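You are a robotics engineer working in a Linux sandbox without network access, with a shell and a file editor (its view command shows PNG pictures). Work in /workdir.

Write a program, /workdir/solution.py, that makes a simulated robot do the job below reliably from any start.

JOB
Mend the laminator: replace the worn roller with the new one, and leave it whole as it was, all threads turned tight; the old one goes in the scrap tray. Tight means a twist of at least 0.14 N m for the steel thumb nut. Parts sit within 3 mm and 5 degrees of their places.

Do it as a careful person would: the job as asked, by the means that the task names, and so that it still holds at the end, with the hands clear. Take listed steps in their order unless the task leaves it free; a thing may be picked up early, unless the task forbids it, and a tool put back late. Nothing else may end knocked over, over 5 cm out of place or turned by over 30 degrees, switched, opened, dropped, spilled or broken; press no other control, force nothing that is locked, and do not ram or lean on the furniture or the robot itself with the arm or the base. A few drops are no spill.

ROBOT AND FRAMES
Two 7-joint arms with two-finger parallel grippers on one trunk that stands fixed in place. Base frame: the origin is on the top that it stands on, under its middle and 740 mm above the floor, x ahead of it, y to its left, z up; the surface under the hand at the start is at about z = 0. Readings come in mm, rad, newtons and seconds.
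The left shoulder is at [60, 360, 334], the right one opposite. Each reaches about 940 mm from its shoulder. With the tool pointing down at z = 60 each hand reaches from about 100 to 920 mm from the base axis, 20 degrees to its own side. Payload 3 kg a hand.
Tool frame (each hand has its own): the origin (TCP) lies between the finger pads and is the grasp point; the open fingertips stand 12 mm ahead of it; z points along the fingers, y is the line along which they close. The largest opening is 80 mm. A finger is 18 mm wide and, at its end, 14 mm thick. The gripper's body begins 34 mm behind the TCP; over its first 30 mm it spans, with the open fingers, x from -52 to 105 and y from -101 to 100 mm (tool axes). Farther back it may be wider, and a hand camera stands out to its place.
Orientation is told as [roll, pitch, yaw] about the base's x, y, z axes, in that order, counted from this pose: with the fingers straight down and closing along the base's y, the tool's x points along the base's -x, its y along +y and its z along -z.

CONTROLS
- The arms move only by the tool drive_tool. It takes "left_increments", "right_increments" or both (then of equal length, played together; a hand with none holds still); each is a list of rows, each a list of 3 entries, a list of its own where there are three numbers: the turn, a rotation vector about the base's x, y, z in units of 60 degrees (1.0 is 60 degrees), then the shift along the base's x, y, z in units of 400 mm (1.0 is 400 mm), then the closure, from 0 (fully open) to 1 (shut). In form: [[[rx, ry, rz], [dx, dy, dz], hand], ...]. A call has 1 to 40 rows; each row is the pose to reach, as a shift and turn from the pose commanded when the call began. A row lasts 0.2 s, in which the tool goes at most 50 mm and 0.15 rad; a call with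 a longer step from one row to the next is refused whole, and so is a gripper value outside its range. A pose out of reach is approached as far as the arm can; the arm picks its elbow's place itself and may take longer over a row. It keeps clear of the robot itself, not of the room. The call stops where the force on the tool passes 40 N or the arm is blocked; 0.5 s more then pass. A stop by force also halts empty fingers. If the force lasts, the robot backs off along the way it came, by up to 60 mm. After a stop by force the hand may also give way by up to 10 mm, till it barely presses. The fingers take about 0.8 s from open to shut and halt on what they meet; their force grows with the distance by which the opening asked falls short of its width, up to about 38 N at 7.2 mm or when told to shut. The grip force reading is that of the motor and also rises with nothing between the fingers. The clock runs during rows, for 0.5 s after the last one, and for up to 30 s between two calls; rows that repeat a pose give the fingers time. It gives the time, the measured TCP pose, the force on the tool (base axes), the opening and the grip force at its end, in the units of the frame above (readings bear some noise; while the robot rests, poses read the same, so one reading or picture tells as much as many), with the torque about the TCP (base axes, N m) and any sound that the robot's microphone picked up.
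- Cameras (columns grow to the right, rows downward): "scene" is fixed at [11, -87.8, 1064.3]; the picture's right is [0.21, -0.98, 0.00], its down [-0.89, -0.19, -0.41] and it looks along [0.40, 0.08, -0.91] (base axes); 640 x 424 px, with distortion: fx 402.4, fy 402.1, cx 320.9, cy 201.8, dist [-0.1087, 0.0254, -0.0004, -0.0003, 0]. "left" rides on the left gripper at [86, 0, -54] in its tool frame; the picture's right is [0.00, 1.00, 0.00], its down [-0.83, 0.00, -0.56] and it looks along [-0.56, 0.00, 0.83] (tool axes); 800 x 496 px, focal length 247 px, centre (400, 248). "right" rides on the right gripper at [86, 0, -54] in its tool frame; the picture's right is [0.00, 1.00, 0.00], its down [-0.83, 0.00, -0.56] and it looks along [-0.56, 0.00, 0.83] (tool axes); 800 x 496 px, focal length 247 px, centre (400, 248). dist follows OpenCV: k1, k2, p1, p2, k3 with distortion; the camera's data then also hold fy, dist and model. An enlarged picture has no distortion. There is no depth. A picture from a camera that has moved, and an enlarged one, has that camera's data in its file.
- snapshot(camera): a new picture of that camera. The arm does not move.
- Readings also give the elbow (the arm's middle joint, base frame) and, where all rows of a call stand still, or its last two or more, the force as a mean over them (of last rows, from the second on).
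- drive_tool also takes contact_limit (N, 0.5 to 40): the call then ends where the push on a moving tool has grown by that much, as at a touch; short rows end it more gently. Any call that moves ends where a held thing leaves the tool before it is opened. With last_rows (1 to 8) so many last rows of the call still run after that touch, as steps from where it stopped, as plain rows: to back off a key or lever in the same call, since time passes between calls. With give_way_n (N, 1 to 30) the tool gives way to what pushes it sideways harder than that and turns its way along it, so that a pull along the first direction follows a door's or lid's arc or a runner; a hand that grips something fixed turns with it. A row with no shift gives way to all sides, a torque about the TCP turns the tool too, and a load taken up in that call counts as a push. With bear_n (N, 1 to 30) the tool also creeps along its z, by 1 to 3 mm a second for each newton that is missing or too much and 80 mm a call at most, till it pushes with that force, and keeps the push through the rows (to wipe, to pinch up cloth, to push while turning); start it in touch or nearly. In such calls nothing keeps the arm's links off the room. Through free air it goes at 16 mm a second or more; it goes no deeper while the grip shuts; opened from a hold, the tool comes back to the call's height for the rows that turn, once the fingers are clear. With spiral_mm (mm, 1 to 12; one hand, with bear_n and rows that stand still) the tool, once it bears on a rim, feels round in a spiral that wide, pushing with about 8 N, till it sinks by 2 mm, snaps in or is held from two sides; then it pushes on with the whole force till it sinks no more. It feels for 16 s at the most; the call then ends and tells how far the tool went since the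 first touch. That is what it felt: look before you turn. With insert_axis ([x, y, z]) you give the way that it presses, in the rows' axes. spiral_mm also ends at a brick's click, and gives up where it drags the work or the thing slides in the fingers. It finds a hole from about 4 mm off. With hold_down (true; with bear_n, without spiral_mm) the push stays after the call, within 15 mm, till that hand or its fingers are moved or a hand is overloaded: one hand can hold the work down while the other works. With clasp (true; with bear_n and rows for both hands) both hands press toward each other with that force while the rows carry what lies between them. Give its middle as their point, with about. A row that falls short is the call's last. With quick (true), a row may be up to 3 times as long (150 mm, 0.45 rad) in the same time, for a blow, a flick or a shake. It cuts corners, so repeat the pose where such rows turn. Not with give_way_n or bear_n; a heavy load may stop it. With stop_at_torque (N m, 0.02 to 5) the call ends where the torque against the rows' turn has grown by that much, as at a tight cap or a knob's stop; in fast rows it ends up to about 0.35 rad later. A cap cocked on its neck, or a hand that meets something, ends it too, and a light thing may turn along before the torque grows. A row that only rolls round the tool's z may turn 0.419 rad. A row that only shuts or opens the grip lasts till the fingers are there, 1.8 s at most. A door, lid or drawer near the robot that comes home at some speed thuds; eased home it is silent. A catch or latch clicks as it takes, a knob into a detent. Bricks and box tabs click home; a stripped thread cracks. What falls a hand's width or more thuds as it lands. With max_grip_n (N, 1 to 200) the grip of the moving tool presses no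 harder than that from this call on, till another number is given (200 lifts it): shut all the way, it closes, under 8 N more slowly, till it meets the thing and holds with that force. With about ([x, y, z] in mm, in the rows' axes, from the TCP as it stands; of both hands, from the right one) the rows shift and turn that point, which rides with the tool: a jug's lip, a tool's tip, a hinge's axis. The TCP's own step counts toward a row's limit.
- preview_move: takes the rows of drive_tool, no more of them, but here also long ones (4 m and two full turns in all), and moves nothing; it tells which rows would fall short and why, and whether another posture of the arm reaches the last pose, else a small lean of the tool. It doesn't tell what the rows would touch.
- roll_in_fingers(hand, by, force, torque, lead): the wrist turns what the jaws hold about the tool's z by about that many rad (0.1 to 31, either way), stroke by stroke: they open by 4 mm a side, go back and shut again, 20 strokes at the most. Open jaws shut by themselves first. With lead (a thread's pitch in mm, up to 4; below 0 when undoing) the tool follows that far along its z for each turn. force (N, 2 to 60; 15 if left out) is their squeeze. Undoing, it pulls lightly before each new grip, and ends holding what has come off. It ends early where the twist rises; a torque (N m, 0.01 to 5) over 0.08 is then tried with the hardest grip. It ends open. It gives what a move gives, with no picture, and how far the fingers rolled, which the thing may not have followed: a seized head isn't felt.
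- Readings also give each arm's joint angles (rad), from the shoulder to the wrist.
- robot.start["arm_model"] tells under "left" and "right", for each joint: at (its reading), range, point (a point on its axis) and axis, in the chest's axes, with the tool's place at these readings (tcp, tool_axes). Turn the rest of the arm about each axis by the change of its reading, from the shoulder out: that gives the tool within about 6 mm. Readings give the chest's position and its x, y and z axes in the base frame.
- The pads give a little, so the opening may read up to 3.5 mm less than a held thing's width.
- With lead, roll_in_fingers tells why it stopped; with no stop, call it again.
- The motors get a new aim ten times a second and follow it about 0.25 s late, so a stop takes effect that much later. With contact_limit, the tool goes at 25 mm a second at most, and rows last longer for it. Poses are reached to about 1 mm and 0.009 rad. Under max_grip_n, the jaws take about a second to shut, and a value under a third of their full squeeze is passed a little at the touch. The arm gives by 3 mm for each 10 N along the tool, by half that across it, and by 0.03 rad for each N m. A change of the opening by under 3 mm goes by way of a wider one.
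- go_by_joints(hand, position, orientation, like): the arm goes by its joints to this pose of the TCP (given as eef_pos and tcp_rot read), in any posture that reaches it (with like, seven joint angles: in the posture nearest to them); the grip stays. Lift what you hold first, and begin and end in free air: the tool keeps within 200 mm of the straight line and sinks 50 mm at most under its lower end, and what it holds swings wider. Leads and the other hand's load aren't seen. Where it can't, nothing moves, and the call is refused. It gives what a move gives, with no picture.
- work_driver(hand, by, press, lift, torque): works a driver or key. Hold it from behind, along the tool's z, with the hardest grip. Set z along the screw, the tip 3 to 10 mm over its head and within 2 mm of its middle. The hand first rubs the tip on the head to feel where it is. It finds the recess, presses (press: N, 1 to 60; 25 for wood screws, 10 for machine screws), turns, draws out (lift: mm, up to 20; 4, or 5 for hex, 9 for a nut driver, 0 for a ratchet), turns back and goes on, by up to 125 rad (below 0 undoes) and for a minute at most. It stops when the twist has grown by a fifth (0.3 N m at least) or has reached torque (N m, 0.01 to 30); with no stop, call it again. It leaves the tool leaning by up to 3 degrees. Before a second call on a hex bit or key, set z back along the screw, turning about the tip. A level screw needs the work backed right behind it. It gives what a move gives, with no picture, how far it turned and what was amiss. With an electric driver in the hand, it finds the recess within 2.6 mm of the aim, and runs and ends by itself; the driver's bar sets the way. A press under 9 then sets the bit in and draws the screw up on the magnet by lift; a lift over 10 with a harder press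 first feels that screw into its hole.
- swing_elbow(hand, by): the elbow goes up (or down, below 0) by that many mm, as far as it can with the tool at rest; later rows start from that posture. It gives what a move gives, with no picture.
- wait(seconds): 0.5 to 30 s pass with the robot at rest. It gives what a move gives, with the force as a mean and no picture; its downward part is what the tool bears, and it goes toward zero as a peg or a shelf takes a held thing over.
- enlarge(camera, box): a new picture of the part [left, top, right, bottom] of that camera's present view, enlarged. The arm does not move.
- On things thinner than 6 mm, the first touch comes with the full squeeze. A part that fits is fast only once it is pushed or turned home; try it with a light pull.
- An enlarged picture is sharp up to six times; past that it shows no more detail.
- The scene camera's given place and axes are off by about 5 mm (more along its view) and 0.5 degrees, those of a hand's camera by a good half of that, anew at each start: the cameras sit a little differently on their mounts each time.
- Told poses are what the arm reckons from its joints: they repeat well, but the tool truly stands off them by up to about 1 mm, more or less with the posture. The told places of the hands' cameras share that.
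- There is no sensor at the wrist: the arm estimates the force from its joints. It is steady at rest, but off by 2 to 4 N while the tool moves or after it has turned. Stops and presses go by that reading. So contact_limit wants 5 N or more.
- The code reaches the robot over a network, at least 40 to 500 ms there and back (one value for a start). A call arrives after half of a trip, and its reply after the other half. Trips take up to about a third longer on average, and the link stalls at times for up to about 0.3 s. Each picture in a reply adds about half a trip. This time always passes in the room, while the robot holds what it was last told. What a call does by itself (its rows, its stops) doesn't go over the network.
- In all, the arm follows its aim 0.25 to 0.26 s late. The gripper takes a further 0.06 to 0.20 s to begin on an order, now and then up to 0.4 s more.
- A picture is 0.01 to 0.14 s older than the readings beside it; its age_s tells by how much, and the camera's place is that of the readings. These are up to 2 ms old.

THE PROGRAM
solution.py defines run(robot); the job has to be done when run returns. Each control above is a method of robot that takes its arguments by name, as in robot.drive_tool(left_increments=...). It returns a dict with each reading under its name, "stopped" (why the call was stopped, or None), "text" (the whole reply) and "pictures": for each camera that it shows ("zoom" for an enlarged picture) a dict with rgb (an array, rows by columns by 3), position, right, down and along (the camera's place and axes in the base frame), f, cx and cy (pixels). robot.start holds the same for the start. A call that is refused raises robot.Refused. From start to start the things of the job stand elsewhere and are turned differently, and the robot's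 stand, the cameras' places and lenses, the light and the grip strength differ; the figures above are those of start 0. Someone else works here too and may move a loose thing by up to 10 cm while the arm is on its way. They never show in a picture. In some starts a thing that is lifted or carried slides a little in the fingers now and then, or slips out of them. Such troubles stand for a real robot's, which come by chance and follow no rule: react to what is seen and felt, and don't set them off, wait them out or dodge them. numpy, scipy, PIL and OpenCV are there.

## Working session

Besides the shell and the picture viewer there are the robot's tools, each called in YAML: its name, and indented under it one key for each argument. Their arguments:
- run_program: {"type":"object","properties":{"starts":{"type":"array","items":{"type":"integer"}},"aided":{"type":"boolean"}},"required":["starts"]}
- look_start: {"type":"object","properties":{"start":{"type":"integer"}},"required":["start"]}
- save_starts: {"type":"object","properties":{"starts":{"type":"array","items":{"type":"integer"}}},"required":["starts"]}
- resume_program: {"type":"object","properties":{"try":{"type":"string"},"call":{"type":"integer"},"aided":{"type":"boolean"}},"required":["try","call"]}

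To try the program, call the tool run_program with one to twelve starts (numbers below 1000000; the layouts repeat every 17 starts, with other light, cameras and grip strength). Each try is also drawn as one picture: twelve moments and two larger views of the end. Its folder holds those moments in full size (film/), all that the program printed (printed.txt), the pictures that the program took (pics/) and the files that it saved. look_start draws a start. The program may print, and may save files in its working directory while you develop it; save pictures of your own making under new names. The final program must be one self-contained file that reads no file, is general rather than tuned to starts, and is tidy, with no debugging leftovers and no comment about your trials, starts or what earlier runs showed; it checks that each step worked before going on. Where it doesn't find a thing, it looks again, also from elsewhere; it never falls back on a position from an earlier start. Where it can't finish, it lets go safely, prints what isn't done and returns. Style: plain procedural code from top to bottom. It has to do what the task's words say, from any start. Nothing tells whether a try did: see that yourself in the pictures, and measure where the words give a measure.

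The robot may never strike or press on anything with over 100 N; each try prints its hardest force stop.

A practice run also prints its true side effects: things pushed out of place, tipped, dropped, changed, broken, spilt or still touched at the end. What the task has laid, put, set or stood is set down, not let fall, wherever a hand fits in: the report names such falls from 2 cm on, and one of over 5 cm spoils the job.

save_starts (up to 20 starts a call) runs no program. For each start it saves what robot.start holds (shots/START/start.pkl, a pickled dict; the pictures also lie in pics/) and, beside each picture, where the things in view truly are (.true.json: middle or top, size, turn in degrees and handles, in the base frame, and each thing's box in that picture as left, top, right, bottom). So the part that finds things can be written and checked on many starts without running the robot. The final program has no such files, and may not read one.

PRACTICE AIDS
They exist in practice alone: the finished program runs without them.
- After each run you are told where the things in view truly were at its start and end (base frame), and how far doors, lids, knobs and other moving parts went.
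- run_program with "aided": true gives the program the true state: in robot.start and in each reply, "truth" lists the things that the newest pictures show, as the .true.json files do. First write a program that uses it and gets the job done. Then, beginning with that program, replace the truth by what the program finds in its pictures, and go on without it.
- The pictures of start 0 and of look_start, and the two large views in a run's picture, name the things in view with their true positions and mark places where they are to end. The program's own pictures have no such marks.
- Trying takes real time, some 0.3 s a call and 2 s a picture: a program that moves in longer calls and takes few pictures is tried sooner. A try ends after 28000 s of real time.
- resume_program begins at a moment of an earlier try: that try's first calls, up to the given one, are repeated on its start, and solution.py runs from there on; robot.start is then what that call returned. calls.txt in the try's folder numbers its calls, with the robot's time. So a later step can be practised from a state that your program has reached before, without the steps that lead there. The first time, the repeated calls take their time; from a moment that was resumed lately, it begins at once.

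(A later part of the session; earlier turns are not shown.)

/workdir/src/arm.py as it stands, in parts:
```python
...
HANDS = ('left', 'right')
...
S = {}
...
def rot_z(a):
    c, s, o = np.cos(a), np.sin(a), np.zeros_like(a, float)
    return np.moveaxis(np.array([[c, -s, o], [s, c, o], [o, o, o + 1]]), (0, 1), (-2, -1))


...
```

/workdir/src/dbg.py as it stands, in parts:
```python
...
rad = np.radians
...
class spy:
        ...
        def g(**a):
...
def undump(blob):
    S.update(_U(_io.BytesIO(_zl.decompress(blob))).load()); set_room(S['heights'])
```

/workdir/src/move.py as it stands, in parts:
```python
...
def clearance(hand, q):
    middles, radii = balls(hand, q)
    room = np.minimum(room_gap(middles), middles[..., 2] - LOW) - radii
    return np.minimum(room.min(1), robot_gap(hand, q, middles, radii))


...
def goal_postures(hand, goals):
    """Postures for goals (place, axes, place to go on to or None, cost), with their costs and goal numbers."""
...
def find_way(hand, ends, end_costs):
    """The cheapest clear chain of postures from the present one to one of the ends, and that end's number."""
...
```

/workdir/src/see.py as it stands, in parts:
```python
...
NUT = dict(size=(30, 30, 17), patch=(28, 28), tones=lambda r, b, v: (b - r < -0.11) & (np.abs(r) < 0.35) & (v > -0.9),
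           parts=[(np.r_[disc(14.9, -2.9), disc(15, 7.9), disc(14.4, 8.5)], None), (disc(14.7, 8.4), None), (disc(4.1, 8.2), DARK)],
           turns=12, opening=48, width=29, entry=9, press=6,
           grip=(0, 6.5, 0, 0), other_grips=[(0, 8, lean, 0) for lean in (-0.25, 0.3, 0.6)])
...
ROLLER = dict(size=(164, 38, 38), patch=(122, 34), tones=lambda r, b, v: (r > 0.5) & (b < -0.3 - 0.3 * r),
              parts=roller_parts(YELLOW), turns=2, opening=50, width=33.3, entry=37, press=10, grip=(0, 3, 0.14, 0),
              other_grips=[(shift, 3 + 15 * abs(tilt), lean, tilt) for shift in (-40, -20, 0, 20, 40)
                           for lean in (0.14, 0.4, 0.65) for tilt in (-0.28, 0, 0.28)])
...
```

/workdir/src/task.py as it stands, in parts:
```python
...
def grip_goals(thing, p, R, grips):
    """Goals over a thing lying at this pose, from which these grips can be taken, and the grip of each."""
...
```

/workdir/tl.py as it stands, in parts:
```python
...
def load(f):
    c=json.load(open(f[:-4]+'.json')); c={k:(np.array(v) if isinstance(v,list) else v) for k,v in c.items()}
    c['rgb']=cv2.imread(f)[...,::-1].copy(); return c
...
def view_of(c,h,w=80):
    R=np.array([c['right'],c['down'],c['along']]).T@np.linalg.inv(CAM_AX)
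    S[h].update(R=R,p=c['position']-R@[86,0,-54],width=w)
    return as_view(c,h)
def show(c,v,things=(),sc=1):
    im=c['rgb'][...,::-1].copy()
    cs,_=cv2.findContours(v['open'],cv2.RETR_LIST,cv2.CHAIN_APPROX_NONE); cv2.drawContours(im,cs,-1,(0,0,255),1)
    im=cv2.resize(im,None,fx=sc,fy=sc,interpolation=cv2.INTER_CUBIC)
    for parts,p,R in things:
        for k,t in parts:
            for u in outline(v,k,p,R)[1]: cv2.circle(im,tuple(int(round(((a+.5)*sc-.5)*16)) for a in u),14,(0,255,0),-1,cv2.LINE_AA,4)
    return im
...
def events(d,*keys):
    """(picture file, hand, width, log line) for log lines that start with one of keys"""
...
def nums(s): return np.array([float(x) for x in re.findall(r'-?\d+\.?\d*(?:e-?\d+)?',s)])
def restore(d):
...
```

```bash
cd /workdir && ls runs/025_start35/ | head -40; cat >> tl.py <<'E'
def state(d,n):
    S.clear(); undump(open(f'{d}/state_{n:03d}.bin','rb').read())
def thing(name): return next(t for t in S['things'] if t['name'].startswith(name))
E
sed -n 589,598p runs/025_start35/log.txt | cut -c1-200; grep -n -B3 -A12 "^TROUBLE the tray" runs/025_start37/log.txt | grep -v pic | cut -c1-200 | head -30
cat > t19.py <<'E'
from tl import *
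state('runs/025_start35',455)
n=thing('first'); print(n['p'])
goals,used=grip_goals(n,n['p'],n['R'],[NUT['grip']])
for h in HANDS:
    q,c,k=goal_postures(h,goals); print(h,len(q),c.min() if len(c) else None,[ (round(np.degrees(u[0])),round(g[3],1)) for u,g in zip(used,goals)])
    if len(q):
        print(np.c_[q,c,k,clearance(h,q)][np.argsort(c)[:5]])
        t=time.time(); print(find_way(h,q,c),time.time()-t)
E
python3 t19.py
```

```text
calls.txt
film
film.png
log.txt
pics
printed.txt
solution.py
state_044.bin
state_080.bin
state_114.bin
state_140.bin
state_166.bin
state_215.bin
state_250.bin
state_273.bin
state_302.bin
state_328.bin
state_353.bin
state_377.bin
state_401.bin
state_429.bin
state_451.bin
state_455.bin
state_459.bin
state_463.bin
state_467.bin
BRING 451 first nut seat
pic 452 left w None
pic 453 right w None
spot tray score 0.82 support 1.00 [235.66 291.8   17.5 ] 60.7 |T scrap [234, 292, 4] y-119.0 tNone zNone
spot worn roller score 0.86 support 0.86 [256.71 303.85  23.  ] 60.5 |T worn r [254, 299, 23] y60.0 t0 z[4.0, 42.0]
spot first nut score 0.65 support 0.73 [ 4.82 18.41  8.5 ] 17.8 |T steel  [392, 31, 9] y-164.0 t180 z[0.0, 17.0]; steel  [249, -152, 9] y-75.0 t0 z[0.0, 17.0]
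spot second nut score 0.82 support 0.90 [ 249.5  -150.64    8.5 ] 13.0 |T steel  [392, 31, 9] y-164.0 t180 z[0.0, 17.0]; steel  [249, -152, 9] y-75.0 t0 z[0.0, 17.0]
STEP first nut seat [inf inf] [6.81 0.13] left
pic 454 scene w None
TROUBLE the left arm found no clear way |T roller [319, 70, 75] y-90.0 t180 z[56.0, 94.0]; pressu [319, 69, 101] y-90.0 t0 z[94.0, 108.0]; steel  [392, 31, 9] y-164.0 t180 z[0.0, 17.0]; steel  [249, -
185-no spot tray score 0.26 [202.67 149.33  17.5 ] |T scrap [198, 149, 4] y-56.0 tNone zNone; scrap  [198, 149, 18] y-56.0 t0 z[0.0, 35.0]
187:TROUBLE the tray is not where it was |T roller [306, -397, 19] y162.0 t0 z[0.0, 38.0]; pressu [407, 193, 7] y-30.0 t0 z[0.0, 14.0]; steel  [401, 72, 9] y105.0 t0 z[0.0, 17.0]; steel  [185, -145, 9
188-hop right [279.98 131.33 128.86] [ 1.02  0.32  0.13  2.22 -0.13  0.67 -0.46] dq 0.02 None 634.7
189-hop right [360.08 115.69 164.4 ] [ 0.73  0.3   0.27  2.15 -0.09  0.73 -0.23] dq 0.01 None 635.9
190-hop right [331.96 -36.92 178.73] [ 0.19 -0.12  0.69  2.63  0.19  0.63 -1.28] dq 0.01 None 638.1
191-hop right [ 370.2  -384.44  180.85] [-0.31 -0.36  0.28  2.85  0.04  0.84 -0.99] dq 0.02 None 639.6
192-hop right [ 464.24 -487.57   94.4 ] [-0.06  0.16 -0.23  2.62 -0.25  0.41 -1.09] dq 0.01 None 641.2
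194-in hand worn roller support 0.82 [ 464.36 -487.46   90.68] moved [-0.81  0.21  0.21] [ 0.5  -0.12  0.08] |T worn r [464, -488, 91] y-120.0 t0 z[72.0, 110.0]
195-glide right [ 464.07 -488.36   94.72] -> [ 464.4 -488.1   94.7] F [-1.2 -0.6 -3.4] w 33.3 [-0.07  0.16 -0.22  2.62 -0.25  0.42 -1.1 ] {} None [] 642.8
196-glide right [ 464.07 -488.36   22.22] -> [ 463.3 -488.5   22.3] F [ 0.3 -0.3 -0.9] w 33.3 [-0.08  0.39 -0.21  2.57 -0.25  0.23 -1.08] {'contact_limit': 8} None [] 646.2
197-glide right None -> [ 463.4 -488.5   22.3] F [-0.27  0.09  0.35] w 50.2 [-0.08  0.39 -0.2   2.57 -0.25  0.23 -1.08] {} None [] 647.4
198-glide right [ 463.4 -488.5   94.3] -> [ 462.8 -488.8   94. ] F [-0.7  0.7  0.9] w 50.2 [-0.08  0.16 -0.21  2.62 -0.25  0.42 -1.1 ] {} None [] 648.9
199-glide right None -> [ 463.2 -488.8   94.1] F [-0.69  1.36  0.12] w 79.9 [-0.08  0.16 -0.21  2.62 -0.25  0.42 -1.1 ] {} None [] 650.1
--
237-no spot tray score 0.25 [210.67 136.    17.5 ] |T scrap [198, 149, 4] y-56.0 tNone zNone; scrap  [198, 149, 18] y-56.0 t0 z[0.0, 35.0]
239:TROUBLE the tray is not where it was |T roller [306, -397, 19] y162.0 t0 z[0.0, 38.0]; pressu [407, 193, 7] y-30.0 t0 z[0.0, 14.0]; steel  [401, 72, 9] y105.0 t0 z[0.0, 17.0]; steel  [185, -145, 9
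240-hop right [178.35  76.24 172.26] [ 0.78 -0.01  0.51  2.56  0.17  0.59  0.33] dq 0.05 None 698.7
241-hop right [199.19 -18.15 174.  ] [ 0.43 -0.37  0.86  2.84  0.61  0.55  1.29] dq 0.01 None 700.8
242-hop right [ 307.01 -126.17  178.07] [-0.   -0.44  0.83  2.83  0.55  0.75  0.59] dq 0.00 None 702.5
243-hop right [ 351.21 -261.94  186.78] [-0.43 -0.51  0.81  2.83  0.48  0.96 -0.1 ] dq 0.04 None 704.1
244-hop right [ 400.3  -338.99  187.62] [-0.59 -0.4   0.7   2.8   0.38  0.81 -0.88] dq 0.01 None 706.0
245-hop right [ 426.78 -433.26  184.31] [-0.76 -0.29  0.6   2.77  0.28  0.66 -1.65] dq 0.01 None 707.7
246-hop right [ 453.46 -456.33  151.25] [-0.52 -0.06  0.29  2.69 -0.03  0.55 -1.34] dq 0.04 None 709.0
247-hop right [ 463.95 -488.1    93.5 ] [-0.29  0.16 -0.01  2.61 -0.33  0.43 -1.04] dq 0.01 None 710.2
249-in hand worn roller support 0.82 [ 463.9  -487.58   90.85] moved [-0.25  0.2   0.02] [ 0.54 -0.4   0.  ] |T worn r [464, -489, 91] y-120.0 t0 z[72.0, 110.0]
250-glide right [ 464.02 -488.41   93.55] -> [ 463.7 -488.1   93.4] F [ 0.4 -0.4 -2.9] w 33.3 [-0.3   0.16  0.    2.6  -0.34  0.45 -1.03] {} None [] 711.7
251-glide right [ 464.02 -488.41   21.05] -> [ 464.8 -488.6   21.6] F [-1.   0.7 -2.2] w 33.3 [-0.25  0.39 -0.07  2.55 -0.46  0.26 -0.92] {'contact_limit': 8} None [] 715.2
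--
291-no spot tray score 0.26 [210.67 138.67  17.5 ] |T scrap [198, 149, 4] y-56.0 tNone zNone; scrap  [198, 149, 18] y-56.0 t0 z[0.0, 35.0]
293:TROUBLE the tray is not where it was |T roller [306, -397, 19] y162.0 t0 z[0.0, 38.0]; pressu [407, 193, 7] y-30.0 t0 z[0.0, 14.0]; steel  [401, 72, 9] y105.0 t0 z[0.0, 17.0]; steel  [185, -145, 9
[ 4.82 18.41  8.5 ]
left 0 None []
right 0 None []
```

```bash
cd /workdir && cat > t20.py <<'E'
from tl import *
ims=[]
def tpose(l,key):
    x=[x for x in l.split('|T')[1].split(';') if x.strip().startswith(key)][0]
    n=nums(x); return n[:3],rot_z(rad(n[3]))
if __name__=='__main__':
  for d,key,k in (('runs/025_start39','in hand new',1),('runs/025_start39','seated? new',1),('runs/025_start43','in hand worn',0),('runs/025_start29','at grip new',0)):
    restore(d)
    f,h,w,l=events(d,key)[k]
    c=load(f); v=view_of(c,h,33 if 'hand' in key else 50 if 'grip' in key else 80)
    p,R=tpose(l,'worn' if 'worn' in key else 'roller')
    im=show(c,v,[(ROLLER['parts'],p,R)],2)
    ims.append(im[:900,450:1150] if 'seat' not in key else cv2.resize(im[250:850,567:1033],(700,900)))
  cv2.imwrite('v/a.png',np.hstack(ims[:2])); cv2.imwrite('v/b.png',np.hstack(ims[2:]))
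E
python3 t20.py
```

```text
(no output)
```

View /workdir/v/a.png

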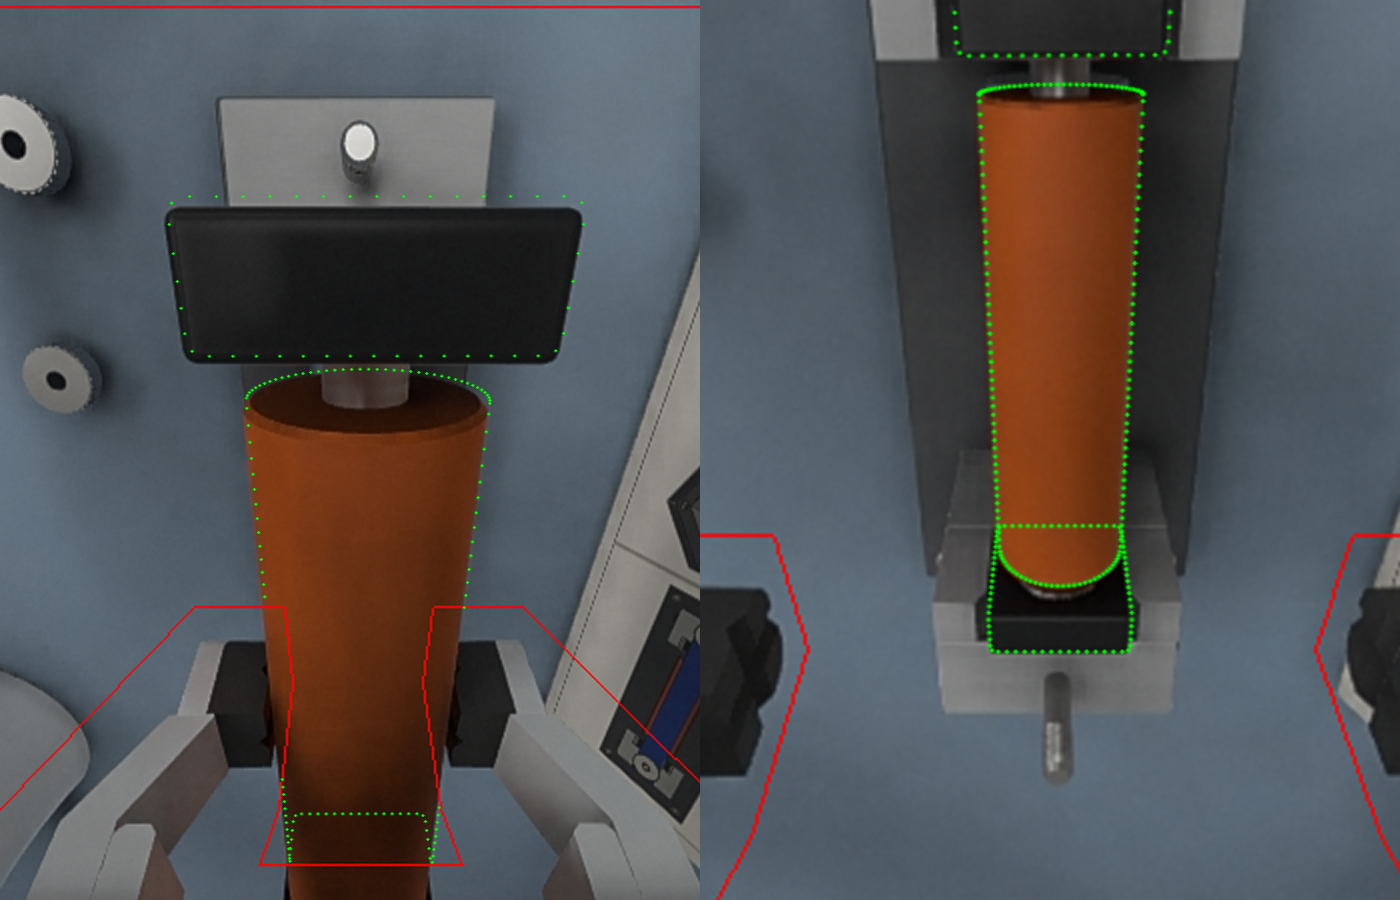

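```bash
cd /workdir && wc -l src/*.py && cat src/arm.py src/move.py
```

```text
  133 src/arm.py
   80 src/dbg.py
  175 src/move.py
  181 src/see.py
  168 src/survey.py
  411 src/task.py
 1148 total
import cv2
import numpy as np
from scipy import ndimage
from scipy.optimize import least_squares
from scipy.sparse import csr_matrix
from scipy.sparse.csgraph import dijkstra
from scipy.spatial import cKDTree
from scipy.spatial.distance import cdist
from scipy.spatial.transform import Rotation as Rot

HANDS = ('left', 'right')
UP = np.array([0.0, 0.0, 1.0])
DOWN = np.diag([-1.0, 1.0, -1.0])
RNG = np.random.default_rng(1)

# The arm's links (mm), and balls [x, y, z, radius] that cover the hand in its tool frame.
UPPER = np.array([82.5, 0.0, 316.0])
FORE = np.array([-82.5, 0.0, 384.0])
HAND = np.array([-88.0, 0.0, 207.0])
HAND_BALLS = np.array([[0, 0, -240, 48], [0, 0, -180, 50], [0, 0, -120, 50], [-20, 0, -64, 32], [45, 0, -64, 30],
                       [84, 0, -58, 24], [0, 36, -64, 33], [0, -36, -64, 33], [0, 76, -62, 32], [0, -76, -62, 32],
                       [0, 74, -88, 31], [0, -74, -88, 31], [0, 46, -6, 18], [0, -46, -6, 18]], float)
JOINT_WEIGHT = np.array([1, 1, 1, 1, 0.8, 0.8, 0.4])

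# The map of the bench: cells of CELL mm, rows along x and columns along y. Loose things are about LOW mm high.
CELL, LOW = 8.0, 32.0
MAP_X, MAP_Y = np.meshgrid(np.arange(-120, 900, CELL), np.arange(-1000, 900, CELL), indexing='ij')
MAP = np.stack([MAP_X, MAP_Y, 0 * MAP_X], -1)

# All that is known so far: the arms' state, the map and where the things are.
S = {}


class Trouble(Exception):
    """A step did not work."""


# ---------------------------------------------------------------- geometry and the arms

def rot_y(a):
    c, s, o = np.cos(a), np.sin(a), np.zeros_like(a, float)
    return np.moveaxis(np.array([[c, o, s], [o, o + 1, o], [-s, o, c]]), (0, 1), (-2, -1))


def rot_z(a):
    c, s, o = np.cos(a), np.sin(a), np.zeros_like(a, float)
    return np.moveaxis(np.array([[c, -s, o], [s, c, o], [o, o, o + 1]]), (0, 1), (-2, -1))


def turn(vector):
    return Rot.from_rotvec(vector).as_matrix()


def turn_of(R):
    return Rot.from_matrix(R).as_rotvec()


def norm(v):
    return np.linalg.norm(v, axis=-1)


def heading(v):
    return np.arctan2(v[1], v[0])


def level(R):
    return rot_z(heading(R[:, 0]))


def tool_axes(yaw, lean=0.0, tilt=0.0):
    """The tool pointing down, its camera on the side opposite to yaw and raised by lean, and tilted sideways."""
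    return rot_z(yaw) @ turn([tilt, 0, 0]) @ DOWN @ rot_y(lean)


def gap_to_segment(points, a, b):
    t = np.clip(((points - a) * (b - a)).sum(-1) / (((b - a) ** 2).sum(-1) + 1e-9), 0, 1)
    return norm(points - a - t[..., None] * (b - a))


def note(reply):
    """Keep the arms' readings from a reply."""
    for hand in HANDS:
        if hand + '_eef_pos' in reply:
            S[hand].update(p=np.array(reply[hand + '_eef_pos'], float), q=np.array(reply[hand + '_joint angles'], float),
                           R=Rot.from_euler('xyz', reply[hand + '_tcp_rot']).as_matrix() @ DOWN,
                           width=reply[hand + '_width'],
                           force=np.array(reply.get(hand + '_mean force', reply[hand + '_ft_force']), float))
    return reply


def read_arms(start):
    for hand, model in start['arm_model'].items():
        side = np.sign(model['axis'][0][2])
        S[hand] = dict(shoulder=np.add(start['chest position'], model['point'][0]), range=np.array(model['range']).T,
                       signs=np.array([side, 1, side, 1, side, 1, side]), closure=0.0, holds=None,
                       mount=np.zeros(6), bench_tones=np.zeros(3, np.float32))
    note(start)


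def forward(hand, q):
    """TCP, tool axes, elbow and wrist for joint angles q."""
    a = np.moveaxis(q * S[hand]['signs'], -1, 0)
    R3 = rot_z(a[0]) @ rot_y(a[1]) @ rot_z(a[2])
    R4 = R3 @ rot_y(a[3])
    R6 = R4 @ rot_z(a[4]) @ rot_y(a[5])
    elbow = S[hand]['shoulder'] + R3 @ UPPER
    wrist = elbow + R4 @ FORE
    return wrist + R6 @ HAND, R6 @ rot_z(a[6]), elbow, wrist


def postures(hand, p, R, n=800):
    """Joint angles that reach a pose (or n poses), tried at n angles of the last joint."""
    arm = S[hand]
    a7 = np.linspace(*arm['range'][:, 6], n) * arm['signs'][6]
    swivel, flip = np.resize([1, 1, -1, -1], n), np.resize([1, -1], n)
    R6 = R @ rot_z(-a7)
    d = p - R6 @ HAND - arm['shoulder']
    lu, lf = norm(UPPER), norm(FORE)
    with np.errstate(invalid='ignore'):
        a4 = (np.arccos((norm(d) ** 2 - lu ** 2 - lf ** 2) / (2 * lu * lf))
              + np.arcsin(UPPER[0] / lu) - np.arcsin(FORE[0] / lf))
        v = rot_y(-a4) @ UPPER + FORE
        dx, dz = (d * R6[:, :, 0]).sum(1), (d * R6[:, :, 2]).sum(1)
        a6 = np.arctan2(-dx, dz) + swivel * np.arccos(v[:, 2] / np.hypot(dx, dz))
    R5 = R6 @ rot_y(-a6)
    e = np.einsum('nij,ni->nj', R5, d) * np.sign(v[:, :1])
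    a5 = -np.arctan2(e[:, 1], e[:, 0])
    R3 = R5 @ rot_z(-a5) @ rot_y(-a4)
    a1 = np.arctan2(flip * R3[:, 1, 2], flip * R3[:, 0, 2])
    a2 = flip * np.arccos(np.clip(R3[:, 2, 2], -1, 1))
    a3 = np.arctan2(flip * R3[:, 2, 1], -flip * R3[:, 2, 0])
    q = np.stack([a1, a2, a3, a4, a5, (a6 + 2) % (2 * np.pi) - 2, a7], 1) * arm['signs']
    return q[((q > arm['range'][0]) & (q < arm['range'][1])).all(1)]


# ---------------------------------------------------------------- planning and moving

def set_room(heights):
    """From heights over the map and the camera post's foot, the distance to the nearest obstacle everywhere."""
    foot = np.maximum(104 * ((np.abs(MAP_Y) <= 32) & (MAP_X <= 72)), 56 * (norm(MAP) < 52))
    heights = np.maximum(heights, foot)
    solid = np.arange(0, 800, CELL) <= heights[..., None]
    S['heights'], S['room'] = heights, CELL * ndimage.distance_transform_edt(~solid)


def room_gap(points):
    cells = (np.moveaxis(points - MAP[0, 0], -1, 0) / CELL)
    return ndimage.map_coordinates(S['room'], cells, order=1, mode='nearest')


def balls(hand, q):
    """Middles and radii of balls that cover the arm, its hand and its load, from the elbow on."""
    p, R, elbow, wrist = forward(hand, q)
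    own = HAND_BALLS if S[hand]['holds'] is None else np.r_[HAND_BALLS, S[hand]['load']]
    forearm = elbow[:, None] + np.array([0, 0.25, 0.5, 0.75, 1])[:, None] * (wrist - elbow)[:, None]
    middles = np.concatenate([forearm, p[:, None] + own[:, :3] @ R.transpose(0, 2, 1)], 1)
    return middles, np.r_[75, 65, 55, 55, 65, own[:, 3]]


def robot_gap(hand, q, middles, radii):
    """Least distance from these balls to the robot's stand, its camera post and the other arm."""
    other = HANDS[hand == 'left']
    own, far = S[hand]['shoulder'], S[other]['shoulder']
    axle = 65 * rot_z(q[:, 0] * S[hand]['signs'][0])[:, None, :, 1]
    theirs, their_radii = balls(other, S[other]['q'][None])
    rods = [(own * [1, 1, 0], own, 80), (own - axle, own + axle, 62), (far * [1, 1, 0], far, 90), (far, theirs[0, 0], 80),
            (far * [1, 1, 0], far * [1, 1, 0] + 110 * UP, 110), (0 * UP, np.array([-20, 0, 1000.0]), 30)]
    fixed = np.min([gap_to_segment(middles[:, 2:], a, b) - r for a, b, r in rods], 0) - radii[2:]
    moving = (cdist(middles.reshape(-1, 3), theirs[0]) - their_radii).min(1).reshape(len(q), len(radii)) - radii - 10
    return np.minimum(fixed.min(1), moving.min(1))


def clearance(hand, q):
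    middles, radii = balls(hand, q)
    room = np.minimum(room_gap(middles), middles[..., 2] - LOW) - radii
    return np.minimum(room.min(1), robot_gap(hand, q, middles, radii))


def awkwardness(hand, q):
    """A cost for postures near a joint's end or the robot itself, twisted, or with a low or wide elbow."""
    arm = S[hand]
    spare = np.minimum(q - arm['range'][0], arm['range'][1] - q)
    middles, radii = balls(hand, q)
    elbow = middles[:, 0]
    return (np.maximum(0, 1 - spare / [0.5, 0.4, 0.5, 0.25, 0.4, 0.3, 0.6]) ** 2 @ [4, 4, 4, 30, 4, 4, 6]
            + (np.maximum(0, 50 - robot_gap(hand, q, middles, radii)) / 25) ** 2 + 0.3 * q[:, 2] ** 2 + 0.1 * q[:, 4] ** 2
            + (np.maximum(0, 560 - elbow[:, 2]) / 80) ** 2
            + (np.maximum(0, np.abs(elbow[:, 1]) - abs(arm['shoulder'][1]) - 100) / 50) ** 2)


def straight_is_clear(hand, qa, qb):
    """Whether all joints can go evenly from qa to qb, with the tool near a straight line and about upright."""
    q = np.linspace(qa, qb, 9 + int(np.abs(qb - qa).max() / 0.05))
    p, R = forward(hand, q)[:2]
    gap = clearance(hand, q)
    return (gap.min() > min(22, gap[0], gap[-1]) - 2 and R[:, 2, 2].max() < max(-0.88, R[0, 2, 2], R[-1, 2, 2]) + 0.02
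            and gap_to_segment(p, p[0], p[-1]).max() < 80 and p[:, 2].min() > min(p[0, 2], p[-1, 2]) - 20)


def goal_postures(hand, goals):
    """Postures for goals (place, axes, place to go on to or None, cost), with their costs and goal numbers."""
    found = [np.zeros((0, 9))]
    for k, (p, R, onward, extra) in enumerate(goals):
        q = postures(hand, p, R, 400)
        q = q[(q[:, 3] < 2.89) & (clearance(hand, q) > 4)]
        cost = awkwardness(hand, q) + extra
        if onward is not None:
            then = postures(hand, onward, R, 400)
            step = cdist(q * JOINT_WEIGHT, then * JOINT_WEIGHT, 'sqeuclidean')
            cost += (8 * step + awkwardness(hand, then)).min(1, initial=np.inf)
        found.append(np.c_[q, cost, np.full(len(q), k)][cost < min(60, cost.min(initial=60) + 6)])
    found = np.concatenate(found)
    return found[:, :7], found[:, 7], found[:, 8].astype(int)


def least_cost(hand, goals):
    return goal_postures(hand, goals)[1].min(initial=np.inf)


def find_way(hand, ends, end_costs):
    """The cheapest clear chain of postures from the present one to one of the ends, and that end's number."""
    places = np.r_[S[hand]['p'][None], forward(hand, ends)[0]]
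    n = 30000
    p = RNG.uniform(places.min(0) - [130, 160, 0], places.max(0) + [160, 160, 90], (n, 3))
    q = postures(hand, p, turn(RNG.normal(0, 0.14, (n, 3))) @ tool_axes(RNG.uniform(-np.pi, np.pi, n)), n)
    q = q[(q[:, 3] < 2.85) & (clearance(hand, q) > 24)]
    q = q[awkwardness(hand, q) < 9]
    nodes = np.r_[S[hand]['q'][None], ends, q]
    toll = 1 + 0.2 * np.minimum(awkwardness(hand, nodes), 9)
    near = cKDTree(nodes[len(ends):] * JOINT_WEIGHT).query(nodes * JOINT_WEIGHT, min(24, len(q) + 1))[1] + len(ends)
    links = np.r_[np.c_[np.repeat(np.arange(len(nodes)), near.size // len(nodes)), near.ravel()],
                  np.c_[np.zeros(len(ends), int), 1 + np.arange(len(ends))]]
    a, b = np.unique(np.sort(links, 1), axis=0).T
    places = forward(hand, nodes)[0]
    length = 0.1 + norm((nodes[a] - nodes[b]) * JOINT_WEIGHT) * (toll[a] + toll[b]) / 2 + norm(places[a] - places[b]) / 300
    usable, tried = np.ones(len(a), bool), set()
    for _ in range(600):
        graph = csr_matrix((length[usable], (a[usable], b[usable])), (len(nodes),) * 2)
        far, before = dijkstra(graph, directed=False, indices=0, return_predecessors=True)
        total = 0.5 * far[1:len(ends) + 1] + end_costs
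        if not np.isfinite(total.min()):
            break
        chain = [1 + total.argmin()]
        while chain[0]:
            chain.insert(0, before[chain[0]])
        clear = True
        for i, j in {(min(pair), max(pair)) for pair in zip(chain, chain[1:])} - tried:
            tried.add((i, j))
            if not straight_is_clear(hand, nodes[i], nodes[j]):
                usable[(a == i) & (b == j)] = clear = False
        if clear:
            return list(nodes[chain[1:]]), chain[-1] - 1
    return [], None


def hops_along(hand, chain):
    """Cut the chain's needless corners, then divide it into short hops."""
    hops = [S[hand]['q']]
    while chain:
        k = next((k for k in range(len(chain) - 1, 0, -1) if straight_is_clear(hand, hops[-1], chain[k])), 0)
        n = 1 + int(np.abs((chain[k] - hops[-1]) * JOINT_WEIGHT).max() / 0.55)
        hops.extend(np.linspace(hops[-1], chain[k], n + 1)[1:])
        chain = chain[k + 1:]
    return hops[1:]


def travel(robot, hand, goals):
    """Go through free air to the best of several goals; gives the number of the one reached."""
    ends, costs, numbers = goal_postures(hand, goals)
    for _ in range(5 if len(ends) else 0):
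        chain, end = find_way(hand, ends, costs)
        hops, refusals = hops_along(hand, chain), 0
        while hops and refusals < 3:
            p, R = forward(hand, hops[0])[:2]
            try:
                reply = note(robot.go_by_joints(hand=hand, position=p.tolist(), like=hops[0].tolist(),
                                                orientation=Rot.from_matrix(R @ DOWN).as_euler('xyz').tolist()))
            except robot.Refused:
                log('REFUSED', hand, S[hand]['q'], hops[0], robot.why)  # DEBUG
                refusals += 1
                hops.insert(0, (S[hand]['q'] + hops[0]) / 2)
                continue
            log('hop', hand, p, hops[0], 'dq %.2f' % np.abs(S[hand]['q'] - hops[0]).max(), reply['stopped'], reply['clock'])  # DEBUG
            if reply['stopped']:
                raise Trouble('the %s arm was stopped on its way: %s' % (hand, reply['stopped']))
            hops.pop(0)
            if not hops:
                return numbers[end]
        if chain:
            costs[numbers == numbers[end]] += 10
    raise Trouble('the %s arm found no clear way' % hand)


def glide(robot, hand, p=None, R=None, step=25.0, **options):
    """Go straight to a pose in rows of at most step mm; what is left out stays as it is."""
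    arm = S[hand]
    shift = np.zeros(3) if p is None else p - arm['p']
    spin = np.zeros(3) if R is None else turn_of(R @ arm['R'].T)
    n = int(min(40, max(1, np.ceil(norm(shift) / step), np.ceil(norm(spin) / 0.12))))
    rows = [[(spin * k / n / (np.pi / 3)).tolist(), (shift * k / n / 400).tolist(), arm['closure']] for k in range(1, n + 1)]
    reply = note(robot.drive_tool(**{hand + '_increments': rows}, **options))
    log('glide', hand, p, '->', arm['p'], 'F', arm['force'], 'w', arm['width'], arm['q'], options, reply['stopped'], [v for k, v in reply.items() if 'reach' in k], reply['clock'])  # DEBUG
    return reply


def jaws(robot, hand, width, **options):
    S[hand]['closure'] = float(np.clip(1 - width / 80, 0, 1))
    return glide(robot, hand, **options)
```

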